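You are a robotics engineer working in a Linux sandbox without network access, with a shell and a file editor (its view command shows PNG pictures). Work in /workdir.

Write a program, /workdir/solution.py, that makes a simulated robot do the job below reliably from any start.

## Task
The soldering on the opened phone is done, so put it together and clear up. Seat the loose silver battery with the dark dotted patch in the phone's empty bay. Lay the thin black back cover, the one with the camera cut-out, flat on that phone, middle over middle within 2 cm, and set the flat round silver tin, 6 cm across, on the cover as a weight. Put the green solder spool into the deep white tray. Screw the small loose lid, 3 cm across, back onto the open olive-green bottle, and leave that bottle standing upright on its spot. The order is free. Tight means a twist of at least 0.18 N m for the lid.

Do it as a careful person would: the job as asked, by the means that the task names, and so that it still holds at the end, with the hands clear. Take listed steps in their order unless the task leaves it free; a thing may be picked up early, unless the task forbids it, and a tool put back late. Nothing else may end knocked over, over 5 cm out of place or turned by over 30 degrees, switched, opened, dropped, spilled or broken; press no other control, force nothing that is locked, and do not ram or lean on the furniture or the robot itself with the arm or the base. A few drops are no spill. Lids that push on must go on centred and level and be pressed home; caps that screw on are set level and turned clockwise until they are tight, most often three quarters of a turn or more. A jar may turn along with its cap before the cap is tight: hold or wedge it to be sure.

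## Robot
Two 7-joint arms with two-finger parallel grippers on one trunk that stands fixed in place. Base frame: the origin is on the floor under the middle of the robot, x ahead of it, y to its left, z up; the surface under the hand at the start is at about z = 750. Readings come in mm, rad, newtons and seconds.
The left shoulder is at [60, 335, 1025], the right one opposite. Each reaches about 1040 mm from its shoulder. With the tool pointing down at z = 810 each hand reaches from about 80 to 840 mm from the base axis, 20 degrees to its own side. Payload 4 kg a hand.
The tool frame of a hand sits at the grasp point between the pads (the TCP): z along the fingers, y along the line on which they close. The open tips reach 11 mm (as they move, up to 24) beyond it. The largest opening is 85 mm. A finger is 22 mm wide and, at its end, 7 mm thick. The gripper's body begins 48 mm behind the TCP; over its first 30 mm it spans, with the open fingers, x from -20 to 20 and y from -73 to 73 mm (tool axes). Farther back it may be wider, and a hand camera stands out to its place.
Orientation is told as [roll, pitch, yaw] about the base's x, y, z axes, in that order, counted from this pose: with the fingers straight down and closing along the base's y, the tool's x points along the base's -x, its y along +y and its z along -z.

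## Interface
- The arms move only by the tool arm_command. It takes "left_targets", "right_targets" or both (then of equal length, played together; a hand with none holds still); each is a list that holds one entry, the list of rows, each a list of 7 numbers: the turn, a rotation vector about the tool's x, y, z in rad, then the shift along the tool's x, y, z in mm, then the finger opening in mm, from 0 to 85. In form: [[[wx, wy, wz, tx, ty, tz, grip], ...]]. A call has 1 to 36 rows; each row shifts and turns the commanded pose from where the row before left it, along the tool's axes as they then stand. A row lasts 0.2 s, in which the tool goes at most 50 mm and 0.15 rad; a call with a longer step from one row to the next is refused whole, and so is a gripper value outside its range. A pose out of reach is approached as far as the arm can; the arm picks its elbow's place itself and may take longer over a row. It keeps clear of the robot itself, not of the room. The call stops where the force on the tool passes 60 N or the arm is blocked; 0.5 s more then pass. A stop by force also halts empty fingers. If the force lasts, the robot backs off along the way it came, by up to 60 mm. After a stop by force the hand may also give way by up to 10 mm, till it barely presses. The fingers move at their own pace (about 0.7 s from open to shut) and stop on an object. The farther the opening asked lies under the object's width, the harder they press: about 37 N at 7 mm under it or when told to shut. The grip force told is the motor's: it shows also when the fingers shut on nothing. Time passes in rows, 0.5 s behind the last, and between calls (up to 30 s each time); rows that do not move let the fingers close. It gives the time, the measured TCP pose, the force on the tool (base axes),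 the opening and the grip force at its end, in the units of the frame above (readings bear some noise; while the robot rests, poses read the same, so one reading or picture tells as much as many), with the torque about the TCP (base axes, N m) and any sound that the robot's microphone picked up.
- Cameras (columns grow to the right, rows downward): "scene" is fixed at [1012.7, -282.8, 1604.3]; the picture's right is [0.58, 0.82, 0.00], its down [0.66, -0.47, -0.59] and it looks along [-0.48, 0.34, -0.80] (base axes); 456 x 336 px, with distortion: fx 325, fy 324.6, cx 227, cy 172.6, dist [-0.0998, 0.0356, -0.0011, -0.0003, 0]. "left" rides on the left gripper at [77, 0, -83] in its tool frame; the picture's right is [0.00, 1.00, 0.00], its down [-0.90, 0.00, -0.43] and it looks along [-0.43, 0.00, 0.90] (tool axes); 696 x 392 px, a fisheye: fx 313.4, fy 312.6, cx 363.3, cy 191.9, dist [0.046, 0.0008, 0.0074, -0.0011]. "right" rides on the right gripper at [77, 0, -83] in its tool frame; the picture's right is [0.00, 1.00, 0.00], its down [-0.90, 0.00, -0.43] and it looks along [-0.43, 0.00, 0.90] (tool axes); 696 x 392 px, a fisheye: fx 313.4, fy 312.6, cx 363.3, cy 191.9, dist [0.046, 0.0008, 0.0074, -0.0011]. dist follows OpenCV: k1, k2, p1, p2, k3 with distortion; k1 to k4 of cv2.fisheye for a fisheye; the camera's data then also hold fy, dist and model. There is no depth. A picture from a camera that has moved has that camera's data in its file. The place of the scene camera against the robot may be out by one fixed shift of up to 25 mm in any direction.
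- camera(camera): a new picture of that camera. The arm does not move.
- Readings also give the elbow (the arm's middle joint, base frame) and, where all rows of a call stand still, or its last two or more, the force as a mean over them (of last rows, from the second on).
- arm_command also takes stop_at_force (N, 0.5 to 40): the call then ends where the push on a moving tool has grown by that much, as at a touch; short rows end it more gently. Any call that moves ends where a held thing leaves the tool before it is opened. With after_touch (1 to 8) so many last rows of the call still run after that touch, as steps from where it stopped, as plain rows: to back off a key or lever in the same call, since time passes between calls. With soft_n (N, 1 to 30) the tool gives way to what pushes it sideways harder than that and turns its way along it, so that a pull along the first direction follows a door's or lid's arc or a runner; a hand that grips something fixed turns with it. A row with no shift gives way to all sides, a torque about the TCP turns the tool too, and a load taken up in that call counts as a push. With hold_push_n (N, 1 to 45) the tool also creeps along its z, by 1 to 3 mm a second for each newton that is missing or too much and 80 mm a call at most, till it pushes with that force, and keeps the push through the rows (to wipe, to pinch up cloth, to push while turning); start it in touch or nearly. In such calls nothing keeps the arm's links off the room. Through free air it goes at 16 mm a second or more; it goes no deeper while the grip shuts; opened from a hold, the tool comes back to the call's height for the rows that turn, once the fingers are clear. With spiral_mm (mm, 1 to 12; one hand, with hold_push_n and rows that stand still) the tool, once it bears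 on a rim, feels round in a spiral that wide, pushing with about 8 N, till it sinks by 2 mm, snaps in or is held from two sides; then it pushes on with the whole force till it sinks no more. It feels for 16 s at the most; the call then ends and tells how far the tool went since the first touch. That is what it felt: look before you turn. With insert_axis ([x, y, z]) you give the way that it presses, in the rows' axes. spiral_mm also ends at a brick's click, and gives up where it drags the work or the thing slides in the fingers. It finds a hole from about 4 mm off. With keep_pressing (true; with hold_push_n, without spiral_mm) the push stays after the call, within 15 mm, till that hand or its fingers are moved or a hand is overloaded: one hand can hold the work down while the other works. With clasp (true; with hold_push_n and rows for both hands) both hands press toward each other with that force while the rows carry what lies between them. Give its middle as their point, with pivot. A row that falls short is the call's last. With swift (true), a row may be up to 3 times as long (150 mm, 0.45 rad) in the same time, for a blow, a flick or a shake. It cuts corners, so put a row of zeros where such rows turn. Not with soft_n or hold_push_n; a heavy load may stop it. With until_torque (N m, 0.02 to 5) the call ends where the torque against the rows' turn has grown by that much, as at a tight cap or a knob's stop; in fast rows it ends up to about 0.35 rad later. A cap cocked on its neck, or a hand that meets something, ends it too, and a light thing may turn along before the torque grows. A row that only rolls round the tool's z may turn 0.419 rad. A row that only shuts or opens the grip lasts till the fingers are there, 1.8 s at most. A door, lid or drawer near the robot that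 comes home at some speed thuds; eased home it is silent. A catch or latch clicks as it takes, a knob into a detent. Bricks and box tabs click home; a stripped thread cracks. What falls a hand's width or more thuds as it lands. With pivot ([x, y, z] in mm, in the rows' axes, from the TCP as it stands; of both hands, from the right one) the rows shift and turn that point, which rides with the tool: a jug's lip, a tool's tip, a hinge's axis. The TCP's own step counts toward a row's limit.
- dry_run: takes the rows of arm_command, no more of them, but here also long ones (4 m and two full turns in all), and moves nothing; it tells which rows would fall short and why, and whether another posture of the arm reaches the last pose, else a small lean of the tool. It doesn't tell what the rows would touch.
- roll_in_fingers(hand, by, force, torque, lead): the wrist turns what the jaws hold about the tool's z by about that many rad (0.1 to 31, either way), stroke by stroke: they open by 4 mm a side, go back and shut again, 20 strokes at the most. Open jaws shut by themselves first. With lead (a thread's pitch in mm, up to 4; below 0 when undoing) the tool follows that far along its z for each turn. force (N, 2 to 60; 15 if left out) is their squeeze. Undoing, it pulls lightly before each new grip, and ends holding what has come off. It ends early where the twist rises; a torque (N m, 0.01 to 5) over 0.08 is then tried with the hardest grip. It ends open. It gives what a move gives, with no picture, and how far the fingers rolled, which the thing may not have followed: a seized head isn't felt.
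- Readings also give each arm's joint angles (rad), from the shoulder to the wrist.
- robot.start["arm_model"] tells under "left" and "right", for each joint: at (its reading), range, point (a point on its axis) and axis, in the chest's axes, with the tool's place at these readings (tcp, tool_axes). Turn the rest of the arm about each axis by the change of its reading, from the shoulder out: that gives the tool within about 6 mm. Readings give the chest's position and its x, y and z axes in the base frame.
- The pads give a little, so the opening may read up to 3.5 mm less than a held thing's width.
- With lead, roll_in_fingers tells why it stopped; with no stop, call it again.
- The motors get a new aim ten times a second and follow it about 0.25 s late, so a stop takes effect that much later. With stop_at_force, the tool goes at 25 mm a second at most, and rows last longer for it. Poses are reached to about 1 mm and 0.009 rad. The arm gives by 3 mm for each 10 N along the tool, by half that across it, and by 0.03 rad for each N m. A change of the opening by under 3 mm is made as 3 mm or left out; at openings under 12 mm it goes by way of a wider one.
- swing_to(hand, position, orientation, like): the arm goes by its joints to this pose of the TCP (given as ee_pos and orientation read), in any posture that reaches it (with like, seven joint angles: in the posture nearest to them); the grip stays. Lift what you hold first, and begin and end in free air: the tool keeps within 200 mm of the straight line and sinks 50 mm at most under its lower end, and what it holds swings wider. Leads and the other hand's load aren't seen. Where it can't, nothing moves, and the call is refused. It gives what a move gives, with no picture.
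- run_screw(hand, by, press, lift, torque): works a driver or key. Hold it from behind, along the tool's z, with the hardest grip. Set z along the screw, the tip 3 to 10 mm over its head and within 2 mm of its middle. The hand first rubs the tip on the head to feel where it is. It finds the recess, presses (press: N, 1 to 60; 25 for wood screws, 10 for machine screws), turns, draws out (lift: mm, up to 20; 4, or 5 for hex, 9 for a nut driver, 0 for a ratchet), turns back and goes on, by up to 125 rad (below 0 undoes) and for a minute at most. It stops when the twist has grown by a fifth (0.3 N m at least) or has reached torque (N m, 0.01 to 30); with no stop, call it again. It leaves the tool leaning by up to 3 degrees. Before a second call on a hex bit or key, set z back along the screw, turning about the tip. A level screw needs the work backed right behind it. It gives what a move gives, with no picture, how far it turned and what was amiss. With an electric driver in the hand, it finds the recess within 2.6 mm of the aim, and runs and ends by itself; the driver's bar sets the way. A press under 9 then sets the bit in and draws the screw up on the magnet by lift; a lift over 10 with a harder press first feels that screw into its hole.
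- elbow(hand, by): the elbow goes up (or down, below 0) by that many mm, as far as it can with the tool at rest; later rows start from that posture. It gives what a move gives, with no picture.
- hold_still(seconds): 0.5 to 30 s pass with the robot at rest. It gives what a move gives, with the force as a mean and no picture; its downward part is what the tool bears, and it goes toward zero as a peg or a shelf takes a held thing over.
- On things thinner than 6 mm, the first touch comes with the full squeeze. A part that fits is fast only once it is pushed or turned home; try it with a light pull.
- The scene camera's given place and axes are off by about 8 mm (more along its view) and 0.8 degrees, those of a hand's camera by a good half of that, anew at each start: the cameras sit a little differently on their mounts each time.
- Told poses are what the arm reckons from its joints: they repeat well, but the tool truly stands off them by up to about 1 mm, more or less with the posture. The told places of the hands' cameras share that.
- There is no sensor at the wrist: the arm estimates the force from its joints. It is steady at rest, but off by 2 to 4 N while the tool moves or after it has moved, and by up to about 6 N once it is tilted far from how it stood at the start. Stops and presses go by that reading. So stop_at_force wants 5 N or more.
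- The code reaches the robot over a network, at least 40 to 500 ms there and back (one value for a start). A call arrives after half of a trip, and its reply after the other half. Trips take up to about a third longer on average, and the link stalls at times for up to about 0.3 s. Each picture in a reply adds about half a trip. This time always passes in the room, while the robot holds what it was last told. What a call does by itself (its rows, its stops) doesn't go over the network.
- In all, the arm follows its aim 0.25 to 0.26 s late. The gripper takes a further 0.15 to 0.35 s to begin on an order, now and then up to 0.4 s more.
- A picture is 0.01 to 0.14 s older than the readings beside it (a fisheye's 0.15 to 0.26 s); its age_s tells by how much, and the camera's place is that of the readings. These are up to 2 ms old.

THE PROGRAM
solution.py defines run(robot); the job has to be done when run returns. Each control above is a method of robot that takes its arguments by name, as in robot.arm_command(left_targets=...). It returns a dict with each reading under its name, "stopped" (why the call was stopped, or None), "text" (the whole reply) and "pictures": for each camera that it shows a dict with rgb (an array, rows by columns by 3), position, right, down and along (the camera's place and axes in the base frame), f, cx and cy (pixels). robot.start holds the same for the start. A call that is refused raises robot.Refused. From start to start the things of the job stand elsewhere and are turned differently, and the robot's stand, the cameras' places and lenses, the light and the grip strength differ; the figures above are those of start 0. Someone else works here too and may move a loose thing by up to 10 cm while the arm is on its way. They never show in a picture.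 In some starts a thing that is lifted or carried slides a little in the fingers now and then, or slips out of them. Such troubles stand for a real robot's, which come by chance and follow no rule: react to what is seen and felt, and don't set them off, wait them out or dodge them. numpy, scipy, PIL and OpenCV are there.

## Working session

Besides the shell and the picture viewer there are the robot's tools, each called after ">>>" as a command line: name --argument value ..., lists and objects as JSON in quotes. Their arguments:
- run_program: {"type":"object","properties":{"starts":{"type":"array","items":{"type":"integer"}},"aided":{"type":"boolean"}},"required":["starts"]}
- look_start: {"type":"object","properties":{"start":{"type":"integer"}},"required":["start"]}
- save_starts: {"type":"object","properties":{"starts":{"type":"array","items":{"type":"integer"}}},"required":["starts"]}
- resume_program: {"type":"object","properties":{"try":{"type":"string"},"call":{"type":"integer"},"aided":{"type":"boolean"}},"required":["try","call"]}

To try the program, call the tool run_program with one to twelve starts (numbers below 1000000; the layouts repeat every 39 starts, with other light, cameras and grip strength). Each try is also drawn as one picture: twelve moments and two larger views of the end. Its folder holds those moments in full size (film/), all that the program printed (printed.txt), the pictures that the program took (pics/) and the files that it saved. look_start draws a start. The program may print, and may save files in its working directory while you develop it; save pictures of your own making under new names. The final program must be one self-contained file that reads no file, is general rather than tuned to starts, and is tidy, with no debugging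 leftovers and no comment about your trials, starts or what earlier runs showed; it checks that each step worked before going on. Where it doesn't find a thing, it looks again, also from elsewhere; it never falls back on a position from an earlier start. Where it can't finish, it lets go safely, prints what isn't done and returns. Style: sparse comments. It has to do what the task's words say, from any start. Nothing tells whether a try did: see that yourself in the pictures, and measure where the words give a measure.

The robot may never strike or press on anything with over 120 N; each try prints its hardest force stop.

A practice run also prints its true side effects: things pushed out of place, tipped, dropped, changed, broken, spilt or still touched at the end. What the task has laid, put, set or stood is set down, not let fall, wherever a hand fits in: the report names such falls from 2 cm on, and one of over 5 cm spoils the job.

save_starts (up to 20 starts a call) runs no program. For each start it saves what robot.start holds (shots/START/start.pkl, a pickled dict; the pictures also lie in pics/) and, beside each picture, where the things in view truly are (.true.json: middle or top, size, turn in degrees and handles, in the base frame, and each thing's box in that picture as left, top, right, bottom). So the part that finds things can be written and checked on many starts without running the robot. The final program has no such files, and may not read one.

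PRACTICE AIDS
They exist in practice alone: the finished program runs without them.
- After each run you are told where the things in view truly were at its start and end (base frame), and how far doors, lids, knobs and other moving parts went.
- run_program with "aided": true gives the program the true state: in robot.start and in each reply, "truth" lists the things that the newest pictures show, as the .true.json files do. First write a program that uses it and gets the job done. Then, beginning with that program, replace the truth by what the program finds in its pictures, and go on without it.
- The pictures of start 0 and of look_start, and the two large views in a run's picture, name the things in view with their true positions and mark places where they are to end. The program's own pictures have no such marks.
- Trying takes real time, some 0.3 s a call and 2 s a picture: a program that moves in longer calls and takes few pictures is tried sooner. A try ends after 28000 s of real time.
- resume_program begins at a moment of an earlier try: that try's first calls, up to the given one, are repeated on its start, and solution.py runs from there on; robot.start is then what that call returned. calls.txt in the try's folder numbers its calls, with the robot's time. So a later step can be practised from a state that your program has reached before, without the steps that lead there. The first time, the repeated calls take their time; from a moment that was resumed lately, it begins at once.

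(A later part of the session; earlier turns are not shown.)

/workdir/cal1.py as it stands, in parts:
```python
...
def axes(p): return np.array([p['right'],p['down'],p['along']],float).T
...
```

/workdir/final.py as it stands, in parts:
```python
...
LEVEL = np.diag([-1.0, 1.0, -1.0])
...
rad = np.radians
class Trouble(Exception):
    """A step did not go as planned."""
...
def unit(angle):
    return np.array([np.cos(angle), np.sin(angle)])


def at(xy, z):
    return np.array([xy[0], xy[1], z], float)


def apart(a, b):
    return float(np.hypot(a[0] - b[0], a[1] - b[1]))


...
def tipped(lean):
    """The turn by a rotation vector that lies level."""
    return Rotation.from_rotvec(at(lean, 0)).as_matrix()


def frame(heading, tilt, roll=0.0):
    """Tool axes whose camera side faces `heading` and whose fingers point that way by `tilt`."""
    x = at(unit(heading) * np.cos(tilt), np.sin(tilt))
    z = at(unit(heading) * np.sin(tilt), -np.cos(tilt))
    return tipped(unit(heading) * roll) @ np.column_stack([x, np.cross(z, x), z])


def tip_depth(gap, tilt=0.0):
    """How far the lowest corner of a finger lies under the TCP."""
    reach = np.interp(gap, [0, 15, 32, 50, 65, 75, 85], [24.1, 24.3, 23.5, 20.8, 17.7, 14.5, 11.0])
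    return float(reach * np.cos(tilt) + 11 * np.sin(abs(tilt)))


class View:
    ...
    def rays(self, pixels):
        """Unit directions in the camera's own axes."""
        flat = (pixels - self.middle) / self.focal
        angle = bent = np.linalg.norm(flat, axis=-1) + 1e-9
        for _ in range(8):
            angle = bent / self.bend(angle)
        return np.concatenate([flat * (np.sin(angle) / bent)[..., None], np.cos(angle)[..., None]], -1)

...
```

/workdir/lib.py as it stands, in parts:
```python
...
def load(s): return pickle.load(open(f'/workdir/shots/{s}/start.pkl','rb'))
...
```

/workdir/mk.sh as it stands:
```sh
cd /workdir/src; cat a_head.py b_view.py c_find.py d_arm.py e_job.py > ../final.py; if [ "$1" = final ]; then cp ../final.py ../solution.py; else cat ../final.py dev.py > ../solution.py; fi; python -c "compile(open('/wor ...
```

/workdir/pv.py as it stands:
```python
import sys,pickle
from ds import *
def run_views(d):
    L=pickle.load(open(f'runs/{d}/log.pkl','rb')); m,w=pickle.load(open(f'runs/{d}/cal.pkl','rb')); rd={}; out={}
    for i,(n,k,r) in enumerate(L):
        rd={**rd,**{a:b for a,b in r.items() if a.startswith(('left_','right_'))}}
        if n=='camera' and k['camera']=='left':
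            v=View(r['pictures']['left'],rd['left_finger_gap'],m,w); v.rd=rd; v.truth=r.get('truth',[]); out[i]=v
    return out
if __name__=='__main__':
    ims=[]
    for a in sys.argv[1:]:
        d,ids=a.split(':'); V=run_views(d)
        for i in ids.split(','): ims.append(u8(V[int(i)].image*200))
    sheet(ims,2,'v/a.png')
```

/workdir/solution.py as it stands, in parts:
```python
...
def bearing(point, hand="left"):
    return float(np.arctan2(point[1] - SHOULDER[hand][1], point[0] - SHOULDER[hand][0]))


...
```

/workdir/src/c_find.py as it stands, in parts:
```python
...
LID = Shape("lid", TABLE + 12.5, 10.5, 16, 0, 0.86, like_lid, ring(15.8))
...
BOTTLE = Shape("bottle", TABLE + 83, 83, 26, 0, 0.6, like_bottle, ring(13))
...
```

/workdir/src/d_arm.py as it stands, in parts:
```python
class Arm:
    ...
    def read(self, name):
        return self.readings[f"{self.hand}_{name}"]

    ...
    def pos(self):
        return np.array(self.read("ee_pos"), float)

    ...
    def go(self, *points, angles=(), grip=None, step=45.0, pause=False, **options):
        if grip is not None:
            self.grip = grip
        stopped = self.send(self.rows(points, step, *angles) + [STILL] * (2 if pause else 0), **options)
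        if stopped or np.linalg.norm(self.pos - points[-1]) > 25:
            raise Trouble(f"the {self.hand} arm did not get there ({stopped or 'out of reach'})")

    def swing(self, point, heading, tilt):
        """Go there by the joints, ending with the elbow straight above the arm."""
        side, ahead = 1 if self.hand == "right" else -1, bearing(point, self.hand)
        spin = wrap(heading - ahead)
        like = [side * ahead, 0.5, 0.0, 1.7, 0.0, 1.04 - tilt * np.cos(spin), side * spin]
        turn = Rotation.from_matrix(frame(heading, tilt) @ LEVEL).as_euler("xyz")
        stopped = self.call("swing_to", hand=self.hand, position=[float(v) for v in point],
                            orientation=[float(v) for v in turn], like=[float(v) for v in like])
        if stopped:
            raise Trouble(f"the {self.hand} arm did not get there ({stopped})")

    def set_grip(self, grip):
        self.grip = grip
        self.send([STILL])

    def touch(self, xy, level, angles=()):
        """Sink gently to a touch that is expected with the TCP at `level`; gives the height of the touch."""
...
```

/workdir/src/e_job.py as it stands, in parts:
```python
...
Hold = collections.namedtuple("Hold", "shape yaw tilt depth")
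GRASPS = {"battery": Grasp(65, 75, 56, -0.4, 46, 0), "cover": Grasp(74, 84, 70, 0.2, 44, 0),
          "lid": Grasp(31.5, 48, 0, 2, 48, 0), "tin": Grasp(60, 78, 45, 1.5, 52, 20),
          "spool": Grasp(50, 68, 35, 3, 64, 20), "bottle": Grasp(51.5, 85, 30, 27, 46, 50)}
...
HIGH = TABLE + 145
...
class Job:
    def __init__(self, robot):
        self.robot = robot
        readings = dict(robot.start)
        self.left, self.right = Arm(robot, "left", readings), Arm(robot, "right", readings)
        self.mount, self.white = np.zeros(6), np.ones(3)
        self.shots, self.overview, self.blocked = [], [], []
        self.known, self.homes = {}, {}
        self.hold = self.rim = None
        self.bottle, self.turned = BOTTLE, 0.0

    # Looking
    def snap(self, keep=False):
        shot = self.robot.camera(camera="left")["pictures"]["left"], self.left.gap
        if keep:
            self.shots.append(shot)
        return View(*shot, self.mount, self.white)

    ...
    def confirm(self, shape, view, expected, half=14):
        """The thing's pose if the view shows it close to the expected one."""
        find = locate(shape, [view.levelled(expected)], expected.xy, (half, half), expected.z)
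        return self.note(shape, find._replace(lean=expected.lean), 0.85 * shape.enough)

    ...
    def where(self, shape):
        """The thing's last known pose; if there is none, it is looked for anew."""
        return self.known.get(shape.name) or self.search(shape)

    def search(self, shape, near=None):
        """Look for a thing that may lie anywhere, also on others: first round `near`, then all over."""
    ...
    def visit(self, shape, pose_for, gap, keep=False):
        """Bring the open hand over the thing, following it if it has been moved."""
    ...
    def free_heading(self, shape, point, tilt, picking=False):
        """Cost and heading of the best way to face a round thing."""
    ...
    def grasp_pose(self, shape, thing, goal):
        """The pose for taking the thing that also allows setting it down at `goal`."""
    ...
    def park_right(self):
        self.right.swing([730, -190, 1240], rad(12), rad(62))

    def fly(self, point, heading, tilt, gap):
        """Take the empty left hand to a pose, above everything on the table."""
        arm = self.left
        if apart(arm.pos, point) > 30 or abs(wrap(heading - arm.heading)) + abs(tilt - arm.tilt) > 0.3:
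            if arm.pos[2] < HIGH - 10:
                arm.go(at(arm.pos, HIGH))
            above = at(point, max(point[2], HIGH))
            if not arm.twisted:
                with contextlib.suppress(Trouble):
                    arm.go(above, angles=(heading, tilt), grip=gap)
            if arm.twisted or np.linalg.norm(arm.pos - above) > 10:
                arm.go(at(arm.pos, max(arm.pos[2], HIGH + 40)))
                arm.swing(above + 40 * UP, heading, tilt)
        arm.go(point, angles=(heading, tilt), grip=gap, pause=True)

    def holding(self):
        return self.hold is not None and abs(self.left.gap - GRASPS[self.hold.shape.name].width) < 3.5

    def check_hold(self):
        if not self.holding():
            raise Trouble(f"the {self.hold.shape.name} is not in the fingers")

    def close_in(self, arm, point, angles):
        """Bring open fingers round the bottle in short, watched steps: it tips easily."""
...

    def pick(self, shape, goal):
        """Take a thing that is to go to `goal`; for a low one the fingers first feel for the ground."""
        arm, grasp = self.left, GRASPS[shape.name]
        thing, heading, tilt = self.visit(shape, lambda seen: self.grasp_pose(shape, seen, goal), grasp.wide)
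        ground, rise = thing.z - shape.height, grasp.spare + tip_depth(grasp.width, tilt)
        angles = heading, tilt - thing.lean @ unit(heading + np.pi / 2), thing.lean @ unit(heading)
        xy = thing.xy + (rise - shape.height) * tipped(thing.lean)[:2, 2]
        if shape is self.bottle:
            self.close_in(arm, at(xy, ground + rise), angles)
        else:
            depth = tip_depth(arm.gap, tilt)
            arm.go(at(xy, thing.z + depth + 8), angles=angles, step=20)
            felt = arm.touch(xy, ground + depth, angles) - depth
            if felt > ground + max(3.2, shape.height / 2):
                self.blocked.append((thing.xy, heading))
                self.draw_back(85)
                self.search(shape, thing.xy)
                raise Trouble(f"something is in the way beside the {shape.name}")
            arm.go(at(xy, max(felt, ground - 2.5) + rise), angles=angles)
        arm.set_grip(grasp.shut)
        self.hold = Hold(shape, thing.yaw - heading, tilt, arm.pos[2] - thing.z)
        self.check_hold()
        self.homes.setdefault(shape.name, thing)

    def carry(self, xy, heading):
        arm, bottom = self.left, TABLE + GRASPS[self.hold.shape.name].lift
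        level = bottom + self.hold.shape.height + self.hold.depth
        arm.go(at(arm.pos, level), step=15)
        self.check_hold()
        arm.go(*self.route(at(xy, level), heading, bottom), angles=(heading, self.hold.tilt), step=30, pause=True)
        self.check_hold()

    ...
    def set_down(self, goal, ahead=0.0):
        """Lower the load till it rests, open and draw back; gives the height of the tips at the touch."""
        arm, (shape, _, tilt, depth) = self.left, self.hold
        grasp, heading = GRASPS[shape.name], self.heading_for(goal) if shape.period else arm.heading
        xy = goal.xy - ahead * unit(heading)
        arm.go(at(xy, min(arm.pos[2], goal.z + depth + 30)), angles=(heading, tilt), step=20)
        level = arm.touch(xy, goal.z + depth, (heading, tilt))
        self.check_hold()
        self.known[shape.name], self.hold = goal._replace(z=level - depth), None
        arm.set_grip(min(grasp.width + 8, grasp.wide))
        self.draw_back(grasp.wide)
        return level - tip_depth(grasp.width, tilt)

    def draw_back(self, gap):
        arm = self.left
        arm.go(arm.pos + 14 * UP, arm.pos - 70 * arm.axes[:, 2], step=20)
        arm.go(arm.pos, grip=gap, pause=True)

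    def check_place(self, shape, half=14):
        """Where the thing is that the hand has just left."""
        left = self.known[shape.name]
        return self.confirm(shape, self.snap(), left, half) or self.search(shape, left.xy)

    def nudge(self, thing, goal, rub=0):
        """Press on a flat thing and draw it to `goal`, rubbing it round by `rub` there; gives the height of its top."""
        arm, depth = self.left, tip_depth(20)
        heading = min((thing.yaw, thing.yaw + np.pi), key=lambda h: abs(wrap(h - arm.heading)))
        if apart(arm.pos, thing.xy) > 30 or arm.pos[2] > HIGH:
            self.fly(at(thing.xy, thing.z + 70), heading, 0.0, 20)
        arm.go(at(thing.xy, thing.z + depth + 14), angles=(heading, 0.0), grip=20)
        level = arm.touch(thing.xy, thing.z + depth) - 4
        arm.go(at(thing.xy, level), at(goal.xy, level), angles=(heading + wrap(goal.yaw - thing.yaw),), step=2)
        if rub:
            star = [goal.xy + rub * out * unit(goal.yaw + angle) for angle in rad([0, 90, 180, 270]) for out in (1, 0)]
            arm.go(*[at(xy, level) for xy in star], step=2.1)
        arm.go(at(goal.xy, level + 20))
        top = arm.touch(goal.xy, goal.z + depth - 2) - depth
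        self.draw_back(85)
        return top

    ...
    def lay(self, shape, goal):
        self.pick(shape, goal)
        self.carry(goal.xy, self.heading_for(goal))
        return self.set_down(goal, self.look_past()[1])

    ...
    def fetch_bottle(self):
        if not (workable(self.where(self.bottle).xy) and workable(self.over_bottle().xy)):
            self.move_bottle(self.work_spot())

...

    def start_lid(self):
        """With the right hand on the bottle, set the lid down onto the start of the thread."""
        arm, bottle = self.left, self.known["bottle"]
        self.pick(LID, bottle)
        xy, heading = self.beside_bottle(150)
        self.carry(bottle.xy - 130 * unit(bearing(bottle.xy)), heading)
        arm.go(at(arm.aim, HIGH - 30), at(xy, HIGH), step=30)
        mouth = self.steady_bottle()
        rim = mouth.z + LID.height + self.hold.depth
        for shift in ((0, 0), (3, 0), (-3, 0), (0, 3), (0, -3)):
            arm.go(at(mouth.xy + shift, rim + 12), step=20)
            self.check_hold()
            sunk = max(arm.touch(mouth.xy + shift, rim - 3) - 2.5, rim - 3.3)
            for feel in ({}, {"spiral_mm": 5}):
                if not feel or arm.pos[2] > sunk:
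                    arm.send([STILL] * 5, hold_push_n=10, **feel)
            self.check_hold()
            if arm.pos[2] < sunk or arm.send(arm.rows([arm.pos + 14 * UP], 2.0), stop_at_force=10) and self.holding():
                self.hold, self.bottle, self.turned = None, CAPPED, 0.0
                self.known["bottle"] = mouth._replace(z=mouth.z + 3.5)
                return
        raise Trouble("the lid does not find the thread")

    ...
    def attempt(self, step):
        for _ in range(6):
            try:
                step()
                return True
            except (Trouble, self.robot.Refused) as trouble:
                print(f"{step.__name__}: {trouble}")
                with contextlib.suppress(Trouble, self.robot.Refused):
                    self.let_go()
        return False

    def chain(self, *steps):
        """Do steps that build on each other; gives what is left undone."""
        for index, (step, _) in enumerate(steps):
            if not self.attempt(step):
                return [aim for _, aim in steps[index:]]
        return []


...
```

```bash
cd /workdir; python pv.py 028_start16:89,92,202,215,218,225; python - <<'E'
import pickle
L=pickle.load(open('runs/028_start16/log.pkl','rb'))
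for i in (78,79,86,92,208,209,215,225):
    for t in L[i][2].get('truth',[]):
        if t['name'] in('back cover','lid','opened phone','phone battery') and t['centre'][0]<900: print(i,{k:v for k,v in t.items() if k!='box'})
E
```

```text
78 {'name': 'phone battery', 'centre': [423.0, -55.0, 757.0], 'size': [89.0, 65.0, 4.0], 'yaw': -90.0, 'tilt': 0, 'foot_top_z': [755.0, 759.0]}
78 {'name': 'back cover', 'centre': [550.0, 53.0, 795.0], 'size': [161.0, 74.0, 4.0], 'yaw': -85.0, 'tilt': 1, 'foot_top_z': [793.0, 798.0]}
78 {'name': 'opened phone', 'centre': [424.0, -37.0, 756.0], 'size': [161.0, 74.0, 7.0], 'yaw': -90.0, 'tilt': 0, 'foot_top_z': [752.0, 760.0]}
79 {'name': 'phone battery', 'centre': [423.0, -55.0, 757.0], 'size': [89.0, 65.0, 4.0], 'yaw': -90.0, 'tilt': 0, 'foot_top_z': [755.0, 759.0]}
79 {'name': 'back cover', 'centre': [452.0, -14.0, 764.0], 'size': [161.0, 74.0, 4.0], 'yaw': -86.0, 'tilt': 4, 'foot_top_z': [759.0, 768.0]}
79 {'name': 'opened phone', 'centre': [424.0, -37.0, 756.0], 'size': [161.0, 74.0, 7.0], 'yaw': -90.0, 'tilt': 0, 'foot_top_z': [752.0, 760.0]}
79 {'name': 'lid', 'centre': [410.0, 100.0, 758.0], 'size': [32.0, 32.0, 11.0], 'yaw': -90.0, 'tilt': 0, 'foot_top_z': [752.0, 763.0]}
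86 {'name': 'phone battery', 'centre': [423.0, -55.0, 757.0], 'size': [89.0, 65.0, 4.0], 'yaw': -90.0, 'tilt': 0, 'foot_top_z': [755.0, 759.0]}
86 {'name': 'back cover', 'centre': [452.0, -14.0, 764.0], 'size': [161.0, 74.0, 4.0], 'yaw': -86.0, 'tilt': 4, 'foot_top_z': [759.0, 768.0]}
86 {'name': 'opened phone', 'centre': [424.0, -37.0, 756.0], 'size': [161.0, 74.0, 7.0], 'yaw': -90.0, 'tilt': 0, 'foot_top_z': [752.0, 760.0]}
86 {'name': 'lid', 'centre': [410.0, 100.0, 758.0], 'size': [32.0, 32.0, 11.0], 'yaw': -90.0, 'tilt': 0, 'foot_top_z': [752.0, 763.0]}
92 {'name': 'phone battery', 'centre': [423.0, -55.0, 757.0], 'size': [89.0, 65.0, 4.0], 'yaw': -90.0, 'tilt': 0, 'foot_top_z': [755.0, 759.0]}
92 {'name': 'back cover', 'centre': [452.0, -14.0, 764.0], 'size': [161.0, 74.0, 4.0], 'yaw': -86.0, 'tilt': 4, 'foot_top_z': [759.0, 768.0]}
92 {'name': 'opened phone', 'centre': [424.0, -37.0, 756.0], 'size': [161.0, 74.0, 7.0], 'yaw': -90.0, 'tilt': 0, 'foot_top_z': [752.0, 760.0]}
92 {'name': 'lid', 'centre': [410.0, 100.0, 758.0], 'size': [32.0, 32.0, 11.0], 'yaw': -90.0, 'tilt': 0, 'foot_top_z': [752.0, 763.0]}
208 {'name': 'phone battery', 'centre': [423.0, -55.0, 757.0], 'size': [89.0, 65.0, 4.0], 'yaw': -90.0, 'tilt': 0, 'foot_top_z': [755.0, 759.0]}
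208 {'name': 'back cover', 'centre': [452.0, -14.0, 764.0], 'size': [161.0, 74.0, 4.0], 'yaw': -86.0, 'tilt': 4, 'foot_top_z': [759.0, 768.0]}
208 {'name': 'opened phone', 'centre': [424.0, -37.0, 756.0], 'size': [161.0, 74.0, 7.0], 'yaw': -90.0, 'tilt': 0, 'foot_top_z': [752.0, 760.0]}
208 {'name': 'lid', 'centre': [573.0, 250.0, 804.0], 'size': [32.0, 32.0, 11.0], 'yaw': -105.0, 'tilt': 0, 'foot_top_z': [798.0, 809.0]}
209 {'name': 'phone battery', 'centre': [423.0, -55.0, 757.0], 'size': [89.0, 65.0, 4.0], 'yaw': -90.0, 'tilt': 0, 'foot_top_z': [755.0, 759.0]}
209 {'name': 'back cover', 'centre': [452.0, -14.0, 764.0], 'size': [161.0, 74.0, 4.0], 'yaw': -86.0, 'tilt': 4, 'foot_top_z': [759.0, 768.0]}
209 {'name': 'opened phone', 'centre': [424.0, -37.0, 756.0], 'size': [161.0, 74.0, 7.0], 'yaw': -90.0, 'tilt': 0, 'foot_top_z': [752.0, 760.0]}
209 {'name': 'lid', 'centre': [554.0, 332.0, 758.0], 'size': [32.0, 32.0, 11.0], 'yaw': -137.0, 'tilt': 180, 'foot_top_z': [752.0, 763.0]}
215 {'name': 'phone battery', 'centre': [423.0, -55.0, 757.0], 'size': [89.0, 65.0, 4.0], 'yaw': -90.0, 'tilt': 0, 'foot_top_z': [755.0, 759.0]}
215 {'name': 'back cover', 'centre': [452.0, -14.0, 764.0], 'size': [161.0, 74.0, 4.0], 'yaw': -86.0, 'tilt': 4, 'foot_top_z': [759.0, 768.0]}
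215 {'name': 'opened phone', 'centre': [424.0, -37.0, 756.0], 'size': [161.0, 74.0, 7.0], 'yaw': -90.0, 'tilt': 0, 'foot_top_z': [752.0, 760.0]}
215 {'name': 'lid', 'centre': [554.0, 332.0, 758.0], 'size': [32.0, 32.0, 11.0], 'yaw': -137.0, 'tilt': 180, 'foot_top_z': [752.0, 763.0]}
225 {'name': 'phone battery', 'centre': [423.0, -55.0, 757.0], 'size': [89.0, 65.0, 4.0], 'yaw': -90.0, 'tilt': 0, 'foot_top_z': [755.0, 759.0]}
225 {'name': 'back cover', 'centre': [452.0, -14.0, 764.0], 'size': [161.0, 74.0, 4.0], 'yaw': -86.0, 'tilt': 4, 'foot_top_z': [759.0, 768.0]}
225 {'name': 'opened phone', 'centre': [424.0, -37.0, 756.0], 'size': [161.0, 74.0, 7.0], 'yaw': -90.0, 'tilt': 0, 'foot_top_z': [752.0, 760.0]}
225 {'name': 'lid', 'centre': [554.0, 332.0, 758.0], 'size': [32.0, 32.0, 11.0], 'yaw': -137.0, 'tilt': 180, 'foot_top_z': [752.0, 763.0]}
```

View /workdir/v/a.png

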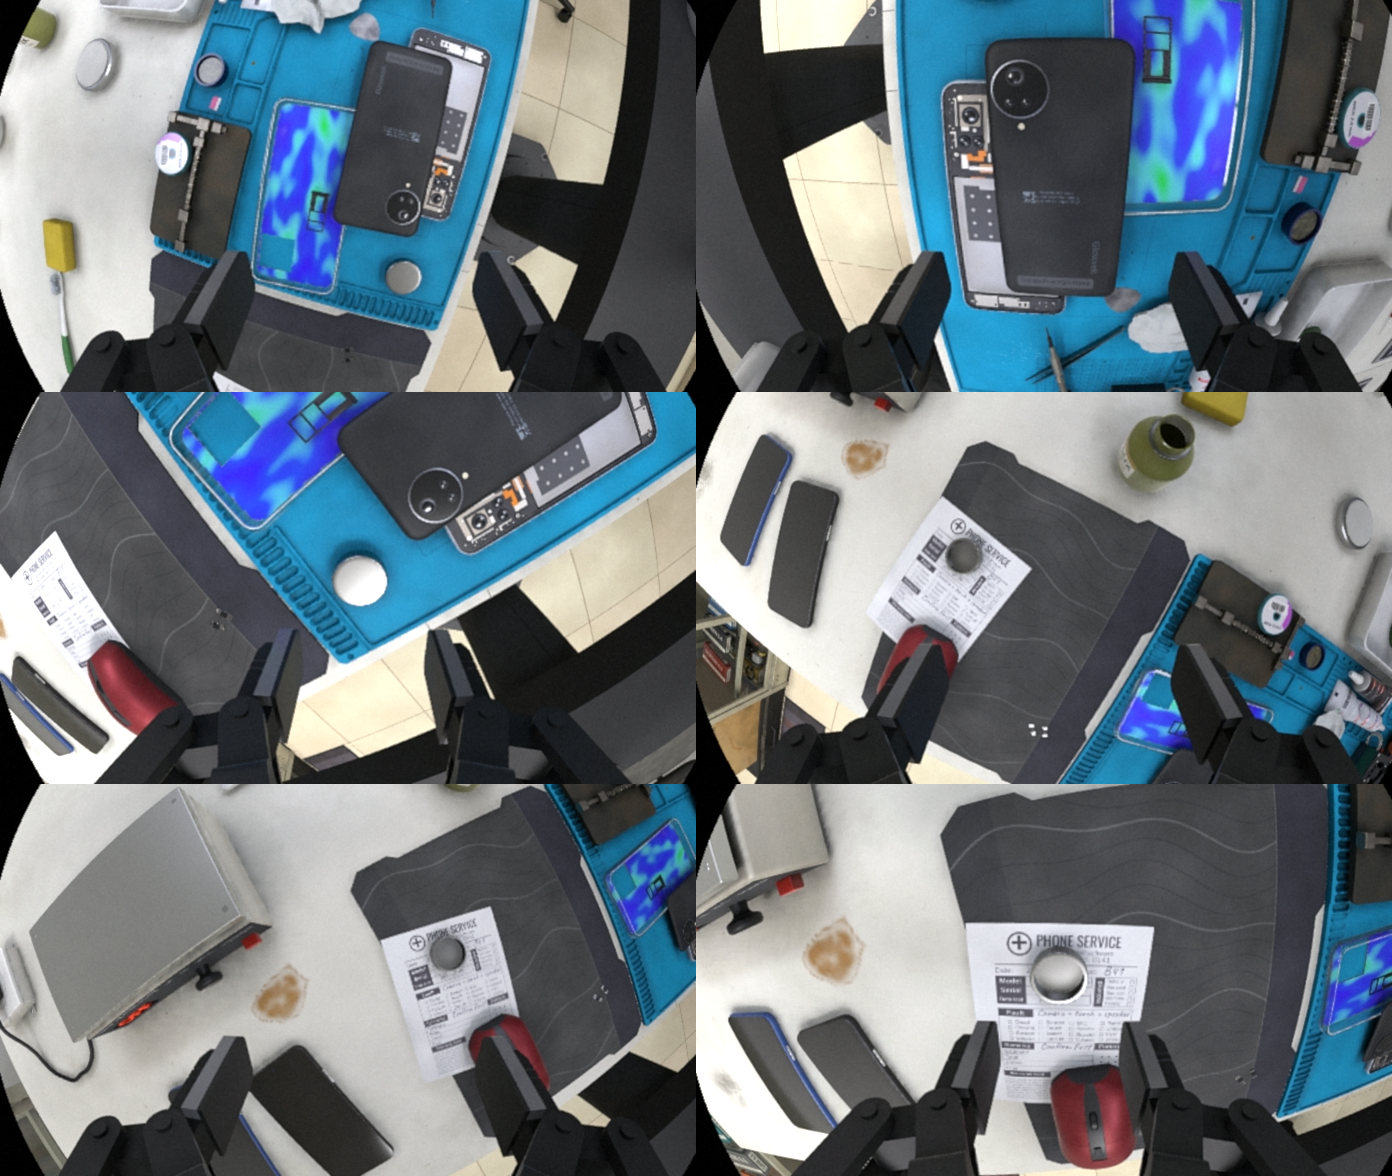

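```bash
cd /workdir; grep -H "SET" runs/02[0-9]*/trace.txt | awk '$5>0.75' | sed 's/runs.//; s/.trace.txt://' | awk '{k=$1" "$3" "$(NF-3)$(NF-2)$(NF-1)$NF; if(c[k]++<2) print}' | cut -c1-150 | head -70; python slide.py runs/028_*
```

```text
024_start1     SET spool 6 0.98 [471.6 207.8] 0.0 z778.2  err [ 0.6 -1.2] 0.0 ztrue [752.0, 778.0] tilt 0 
024_start1     SET spool 6 0.98 [471.6 207.7] 0.0 z778.2  err [ 0.6 -1.3] 0.0 ztrue [752.0, 778.0] tilt 0 
024_start2     SET spool 2 0.98 [429.1 279. ] 0.0 z778.9  err [ 1.1 -0. ] 0.0 ztrue [752.0, 778.0] tilt 0 
024_start2     SET spool 2 0.98 [429.1 279. ] 0.0 z778.8  err [1.1 0. ] 0.0 ztrue [752.0, 778.0] tilt 0 
024_start3     SET battery 2 0.98 [597.3 229.2] -90.2 z754.5  err [-1.7  0.2] -0.2 ztrue [752.0, 756.0] tilt 0 
024_start3     SET battery 2 0.98 [597.3 229.1] -90.3 z754.5  err [-1.7  0.1] -0.3 ztrue [752.0, 756.0] tilt 0 
026_start29     SET tin 2 0.91 [634.5 -75.4] 0.0 z764.5  err [-1.5  1.6] 0.0 ztrue [750.0, 765.0] tilt 0 
026_start29     SET tin 2 0.91 [634.6 -75.4] 0.0 z764.4  err [-1.4  1.6] 0.0 ztrue [750.0, 765.0] tilt 0 
026_start7     SET spool 2 0.98 [ 781.3 -142.5] 0.0 z776.1  err [-0.7 -1.5] 0.0 ztrue [750.0, 776.0] tilt 0 
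026_start7     SET spool 2 0.97 [ 781.4 -142.5] 0.0 z776.0  err [-0.6 -1.5] 0.0 ztrue [750.0, 776.0] tilt 0 
026_start7     SET lid 2 0.96 [620.8 314.5] 0.0 z762.6  err [-0.2 -1.5] 0.0 ztrue [752.0, 763.0] tilt 0 
026_start7     SET lid 2 0.96 [620.8 314.5] 0.0 z762.6  err [-0.2 -1.5] 0.0 ztrue [752.0, 763.0] tilt 0 
027_start12     SET tray 6 0.93 [ 786.2 -114.2] 72.8 z783.6  err [-0.8 -2.2] -0.2 ztrue None tilt None 
027_start12     SET tray 6 0.93 [ 786.7 -112.7] 72.4 z783.4  err [-0.3 -0.7] -0.6 ztrue None tilt None 
027_start13     SET tray 2 0.82 [ 680.  -182.1] 90.2 z787.1  err [1.  0.9] -179.8 ztrue [750.0, 782.0] tilt 0 
027_start14     SET tray 6 0.92 [ 725.5 -184. ] 89.9 z788.1 [ 3. -2.] err [-4.5 -0. ] 179.9 ztrue None tilt None 
027_start14     SET tray 6 0.91 [ 729.6 -184.4] 90.0 z791.8  err [-0.4 -0.4] 180.0 ztrue None tilt None 
027_start15     SET tray 6 0.92 [ 812.4 -113.7] 101.3 z781.5  err [-1.6  1.3] -0.7 ztrue None tilt None 
027_start15     SET tray 6 0.90 [ 810.5 -109.4] 101.8 z786.7  err [-3.5  5.6] -0.2 ztrue None tilt None 
027_start7     SET tray 6 0.92 [ 726.3 -137.3] 89.9 z788.4 [ 2. -3.] err [-2.7 -3.3] 179.9 ztrue None tilt None 
027_start7     SET tray 6 0.88 [ 726.9 -129.9] 89.9 z793.1 [0. 3.] err [-2.1  4.1] 179.9 ztrue None tilt None 
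027_start7     SET battery 2 0.99 [558.8 266.1] 143.2 z755.0  err [-0.2 -0.9] 0.2 ztrue [752.0, 756.0] tilt 0 
027_start7     SET battery 2 0.99 [558.8 266.1] 143.2 z754.9  err [-0.2 -0.9] 0.2 ztrue [752.0, 756.0] tilt 0 
027_start7     SET battery 2 0.98 [498.  131.9] -161.2 z768.1 [ 1. -4.] err [ 0.  -1.1] -0.2 ztrue [762.0, 772.0] tilt 3 
027_start7     SET battery 2 0.98 [498. 132.] -161.2 z768.1 [ 1. -4.] err [ 0. -1.] -0.2 ztrue [762.0, 772.0] tilt 3 
027_start7     SET bottle 2 0.91 [931.1 253.3] 0.0 z833.3  err [ 1.1 -1.7] 0.0 ztrue [750.0, 833.0] tilt 0 
027_start7     SET bottle 2 0.91 [931.  253.3] 0.0 z833.4  err [ 1.  -1.7] 0.0 ztrue [750.0, 833.0] tilt 0 
027_start7     SET lid 2 0.87 [658.3 274.1] 0.0 z762.0  err [-0.7 -0.9] 0.0 ztrue [749.0, 764.0] tilt 5 LOW
027_start7     SET lid 2 0.87 [658.3 274. ] 0.0 z762.1  err [-0.7 -1. ] 0.0 ztrue [749.0, 764.0] tilt 5 LOW
028_start16     SET cover 2 0.92 [453.1 -14. ] -86.5 z761.0 [-0. -4.] err [ 1.1 -0. ] -0.5 ztrue [759.0, 768.0] tilt 4 
028_start16     SET cover 2 0.92 [453.1 -14. ] -86.5 z761.1 [-0. -4.] err [1.1 0. ] -0.5 ztrue [759.0, 768.0] tilt 4 
028_start16     SET lid 2 0.91 [556.1 332. ] 0.0 z756.7  err [ 2.1 -0. ] 0.0 ztrue [752.0, 763.0] tilt 180 LOW
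028_start16     SET lid 2 0.91 [556.1 331.9] 0.0 z756.6  err [ 2.1 -0.1] 0.0 ztrue [752.0, 763.0] tilt 180 LOW
028_start16     SET lid 2 0.97 [555.3 332.2] 0.0 z756.5  err [1.3 0.2] 0.0 ztrue [752.0, 763.0] tilt 180 
028_start16     SET lid 2 0.97 [555.4 332.2] 0.0 z756.2  err [1.4 0.2] 0.0 ztrue [752.0, 763.0] tilt 180 
028_start20     SET tin 2 0.92 [716.3 219.7] 0.0 z761.9  err [ 1.3 -0.3] 0.0 ztrue [750.0, 765.0] tilt 0 
028_start20     SET tin 2 0.89 [714.2 218.1] 0.0 z765.5  err [-0.8 -1.9] 0.0 ztrue [750.0, 765.0] tilt 0 
028_start20     SET bottle 2 0.92 [768.7 107.9] 0.0 z832.4  err [1.7 0.9] 0.0 ztrue [750.0, 833.0] tilt 0 
028_start20     SET bottle 2 0.92 [768.6 107.9] 0.0 z832.4  err [1.6 0.9] 0.0 ztrue [750.0, 833.0] tilt 0 
028_start21     SET tin 2 0.86 [875.9   9.1] 0.0 z763.8  err [-0.1  2.1] 0.0 ztrue [750.0, 765.0] tilt 0 
028_start21     SET tin 2 0.87 [877.8   7.2] 0.0 z763.0  err [1.8 0.2] 0.0 ztrue [750.0, 765.0] tilt 0 
runs/028_start15 
runs/028_start16 SLIP None@79(grip@None); SLIP lid@209(grip@206)
runs/028_start17 
runs/028_start18 alcohol pad tin@96 [-9.0, -1.0, 13.0]->[-13.0, 0.0, 19.0] tilt 0->7; alcohol pad tin@101 [-13.0, 0.0, 19.0]->[-13.0, -0.0, 18.0] tilt 7->0; lid@155 [0.0, 0.0, 21.0]->[1.0, 0.0, 17.0] tilt 0->0; lid@156 [1.0, 0.0, 17.0]->[0.0, -0.0, 14.0] tilt 0->0
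runs/028_start19 
runs/028_start20 back cover@80 [1.0, 1.0, 11.0]->[1.0, -0.0, 13.0] tilt 1->1; SLIP None@100(grip@None); SLIP None@118(grip@None); SLIP None@163(grip@None)
runs/028_start21 
runs/028_start22 solder spool@29 [-6.0, -0.0, 12.0]->[-12.0, 0.0, 22.0] tilt 0->1; solder spool@139 [-10.0, 1.0, 22.0]->[-12.0, 0.0, 22.0] tilt 0->0
```

```bash
cd /workdir; cp -r src src_028; python - <<'E'
import pickle
s=pickle.load(open('runs/028_start16/log.pkl','rb'))[0][2]
for h in ('left','right'):
    m=s['arm_model'][h]
    print(h,[j['range'] for j in m['joints']] if 'joints' in m else m.keys())
E
python - <<'E'
import re
p='/workdir/src/e_job.py'; s=open(p).read()
old=s[s.index("    def pick(self, shape, goal):"):s.index("    def carry(self, xy, heading):")]
new='''    def grip(self, shape, thing, tilt):
        self.left.set_grip(GRASPS[shape.name].shut)
        self.hold = Hold(shape, thing.yaw - self.left.heading, tilt, self.left.pos[2] - thing.z)
        return self.holding()

    def pick(self, shape, goal):
        """Take a thing that is to go to `goal`; for a low one the fingers first feel for the ground."""
        arm, grasp = self.left, GRASPS[shape.name]
        thing, heading, tilt = self.visit(shape, lambda seen: self.grasp_pose(shape, seen, goal), grasp.wide)
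        self.homes.setdefault(shape.name, thing)
        ground, rise = thing.z - shape.height, grasp.spare + tip_depth(grasp.width, tilt)
        angles = heading, tilt - thing.lean @ unit(heading + np.pi / 2), thing.lean @ unit(heading)
        xy = thing.xy + (rise - shape.height) * tipped(thing.lean)[:2, 2]
        if shape is self.bottle:
            self.close_in(arm, at(xy, ground + rise), angles)
            self.grip(shape, thing, tilt)
            return self.check_hold()
        depth = tip_depth(arm.gap, tilt)
        arm.go(at(xy, thing.z + depth + 30), angles=angles, step=20)
        felt = arm.touch(xy, ground + depth, angles) - depth
        if felt < ground + max(6, shape.height / 2):
            thing = thing._replace(z=max(thing.z, felt + shape.height - 2.5))
            for level in sorted({max(felt, ground - 2.5), max(felt, ground - 6)}, reverse=True):
                arm.go(at(xy, level + rise), angles=angles)
                if self.grip(shape, thing, tilt):
                    return
                arm.set_grip(grasp.wide)
        self.hold = None
        self.draw_back(85)
        self.blocked.append((thing.xy, heading))
        if shape.period and felt > ground + 1:
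            self.make_room(thing, grasp.width / 2 + 19, heading)
        self.search(shape, thing.xy)
        raise Trouble(f"the fingers did not get round the {shape.name}")

'''
s=s.replace(old,new)
s=s.replace('''        self.known[shape.name], self.hold = goal._replace(z=level - depth), None
''','''        sure = abs(level - depth - goal.z) < 5
        self.known[shape.name], self.hold = goal._replace(z=level - depth, score=float(sure)), None
''')
s=s.replace('''        """Where the thing is that the hand has just left."""
        left = self.known[shape.name]
        return self.confirm(shape, self.snap(), left, half) or self.search(shape, left.xy)
''','''        """Where the thing is that the hand has just left; a doubtful height is measured anew."""
        left = self.known[shape.name]
        return left.score and self.confirm(shape, self.snap(), left, half) or self.search(shape, left.xy)

    def probe(self, xy, z, heading):
        """The height of the surface at `xy`, felt with the fingers nearly shut."""
        arm, depth = self.left, tip_depth(20)
        above = at(xy, z + depth + 30)
        arm.go(at(arm.pos, max(arm.pos[2], above[2])), above, angles=(heading, 0.0), grip=20, step=20)
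        return arm.touch(xy, z + depth) - depth

    def make_room(self, thing, distance, heading):
        """Draw a flat thing away from the side on which the ground is higher."""
        sides = [distance * unit(heading + turn) for turn in rad([90, -90])]
        lower = min(sides, key=lambda side: self.probe(thing.xy + side, thing.z, heading))
        self.left.go(at(self.left.pos, thing.z + 60))
        self.nudge(thing, thing._replace(xy=thing.xy + 0.4 * lower))
''')
s=s.replace('''        if apart(arm.pos, thing.xy) > 30 or arm.pos[2] > HIGH:
            self.fly(at(thing.xy, thing.z + 70), heading, 0.0, 20)
        arm.go(at(thing.xy, thing.z + depth + 14), angles=(heading, 0.0), grip=20)
        level = arm.touch(thing.xy, thing.z + depth) - 4
''','''        if apart(arm.pos, thing.xy) > 30 or arm.pos[2] > HIGH:
            self.fly(at(thing.xy, thing.z + 70), heading, 0.0, 20)
        level = self.probe(thing.xy, thing.z, heading) + depth - 4
''')
s=s.replace('''        arm.go(at(goal.xy, level + 20))
        top = arm.touch(goal.xy, goal.z + depth - 2) - depth
''','''        top = self.probe(goal.xy, goal.z - 2, arm.heading)
''')
s=s.replace('''        lower = min(sides, key=lambda side: self.probe(thing.xy + side, thing.z, heading))
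        self.left.go(at(self.left.pos, thing.z + 60))
''','''        lower = min(sides, key=lambda side: self.probe(thing.xy + side, thing.z, heading))
''')
s=s.replace('''    def start_lid(self):''','''    def turn_lid_over(self):
        """Pass the lid from hand to hand, which turns it over, and set it down where it first lay."""
        left, right, home = self.left, self.right, self.homes["lid"]
        self.pick(LID, home)
        meet, across, level = np.array([600.0, 200.0, 1150.0]), np.array([0.0, 1.0, 0.0]), np.pi / 2
        reach = LID.height / 2 + self.hold.depth
        left.go(at(left.pos, HIGH + 60), step=20)
        left.swing(meet + reach * across, -level, level + self.hold.tilt)
        try:
            right.set_grip(GRASPS["lid"].wide)
            right.swing(meet - 70 * across, level, level, level)
            self.check_hold()
            right.go(meet - 22 * across, angles=(level, level, level), step=5, stop_at_force=8)
            right.set_grip(0)
            if abs(right.gap - GRASPS["lid"].width) > 3.5:
                raise Trouble("the right hand did not get hold of the lid")
            left.set_grip(GRASPS["lid"].wide)
            self.hold, self.known["lid"], self.lid_misfits = None, home, False
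            left.go(left.aim + 120 * across, step=20)
            angles = self.free_heading(LID, at(home.xy, home.z), 0.0)[1], 0.0
            right.swing(at(home.xy, HIGH + 40), *angles)
            right.go(at(home.xy, home.z + 45), step=20)
            right.touch(home.xy, home.z + 22 - LID.height / 2, angles)
        finally:
            right.set_grip(GRASPS["lid"].wide)
            right.go(right.aim - 150 * right.axes[:, 2], step=25)
            self.park_right()

    def start_lid(self):''')
s=s.replace('''        raise Trouble("the lid does not find the thread")''','''        self.lid_misfits = True
        raise Trouble("the lid does not find the thread")''')
s=s.replace('''        arm = self.left
        self.fetch_bottle()
''','''        arm = self.left
        if self.lid_misfits:
            self.turn_lid_over()
        self.fetch_bottle()
''')
s=s.replace("self.bottle, self.turned = BOTTLE, 0.0\n","self.bottle, self.turned, self.lid_misfits = BOTTLE, 0.0, False\n")
s=s.replace("for _ in range(6):\n            try:","for _ in range(8):\n            try:")
open(p,'w').write(s)
p='/workdir/src/d_arm.py'; s=open(p).read()
s=s.replace("def swing(self, point, heading, tilt):","def swing(self, point, heading, tilt, roll=0.0):").replace("Rotation.from_matrix(frame(heading, tilt) @ LEVEL)","Rotation.from_matrix(frame(heading, tilt, roll) @ LEVEL)")
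open(p,'w').write(s)
E
sh mk.sh
```

```text
left dict_keys(['at', 'range', 'point', 'axis', 'slides', 'tcp', 'tool_axes'])
right dict_keys(['at', 'range', 'point', 'axis', 'slides', 'tcp', 'tool_axes'])
1207 ../final.py
```

```bash
cd /workdir; python - <<'E'
p='/workdir/src/e_job.py'; s=open(p).read()
old=s[s.index("    def turn_lid_over(self):"):s.index("    def start_lid(self):")]
new='''    def turn_lid_over(self):
        """Pass the lid from hand to hand, which turns it over, and set it down where it first lay."""
        left, right, home, grasp = self.left, self.right, self.homes["lid"], GRASPS["lid"]
        self.pick(LID, home)
        meet, across, reach = np.array([600, 200, 1150]), np.array([0, 1, 0]), 22
        giving, taking = (rad(-90), rad(90) + self.hold.tilt, rad(45)), rad([90, 90, 45])
        left.go(at(left.pos, HIGH + 60), step=20)
        left.swing(meet + (LID.height / 2 + self.hold.depth) * across, *giving)
        try:
            right.set_grip(grasp.wide)
            right.swing(meet - 70 * across, *taking)
            self.check_hold()
            right.go(meet - reach * across, angles=taking, step=5, stop_at_force=8)
            right.set_grip(grasp.shut)
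            if abs(right.gap - grasp.width) > 3.5:
                raise Trouble("the right hand did not get hold of the lid")
            left.set_grip(grasp.wide)
            self.hold, self.known["lid"], self.lid_misfits = None, home, False
            left.go(left.aim + 120 * across, angles=giving, step=20)
            right.swing(at(home.xy, HIGH + 40), bearing(home.xy, "right"), 0.0)
            right.go(at(home.xy, home.z + 45), step=20)
            right.touch(home.xy, home.z + reach - LID.height / 2)
        finally:
            right.set_grip(grasp.wide)
            right.go(right.aim - 150 * right.axes[:, 2], step=25)
            self.park_right()
        left.swing([550, 250, HIGH + 100], 0.0, 0.0)

'''
s=s.replace(old,new)
open(p,'w').write(s)
E
cat > src/exp.py <<'E'

def _real_run(robot):
    job=Job(robot); job.attempt(job.prepare)
    job.homes['lid']=job.where(LID)
    job.turn_lid_over()
    job.search(LID,job.homes['lid'].xy)
    print(job.chain((job.close_bottle,'lid')),job.chain((job.return_bottle,'bottle')))
E
sh mk.sh; cat src/exp.py >> solution.py
```

```text
1207 ../final.py
```

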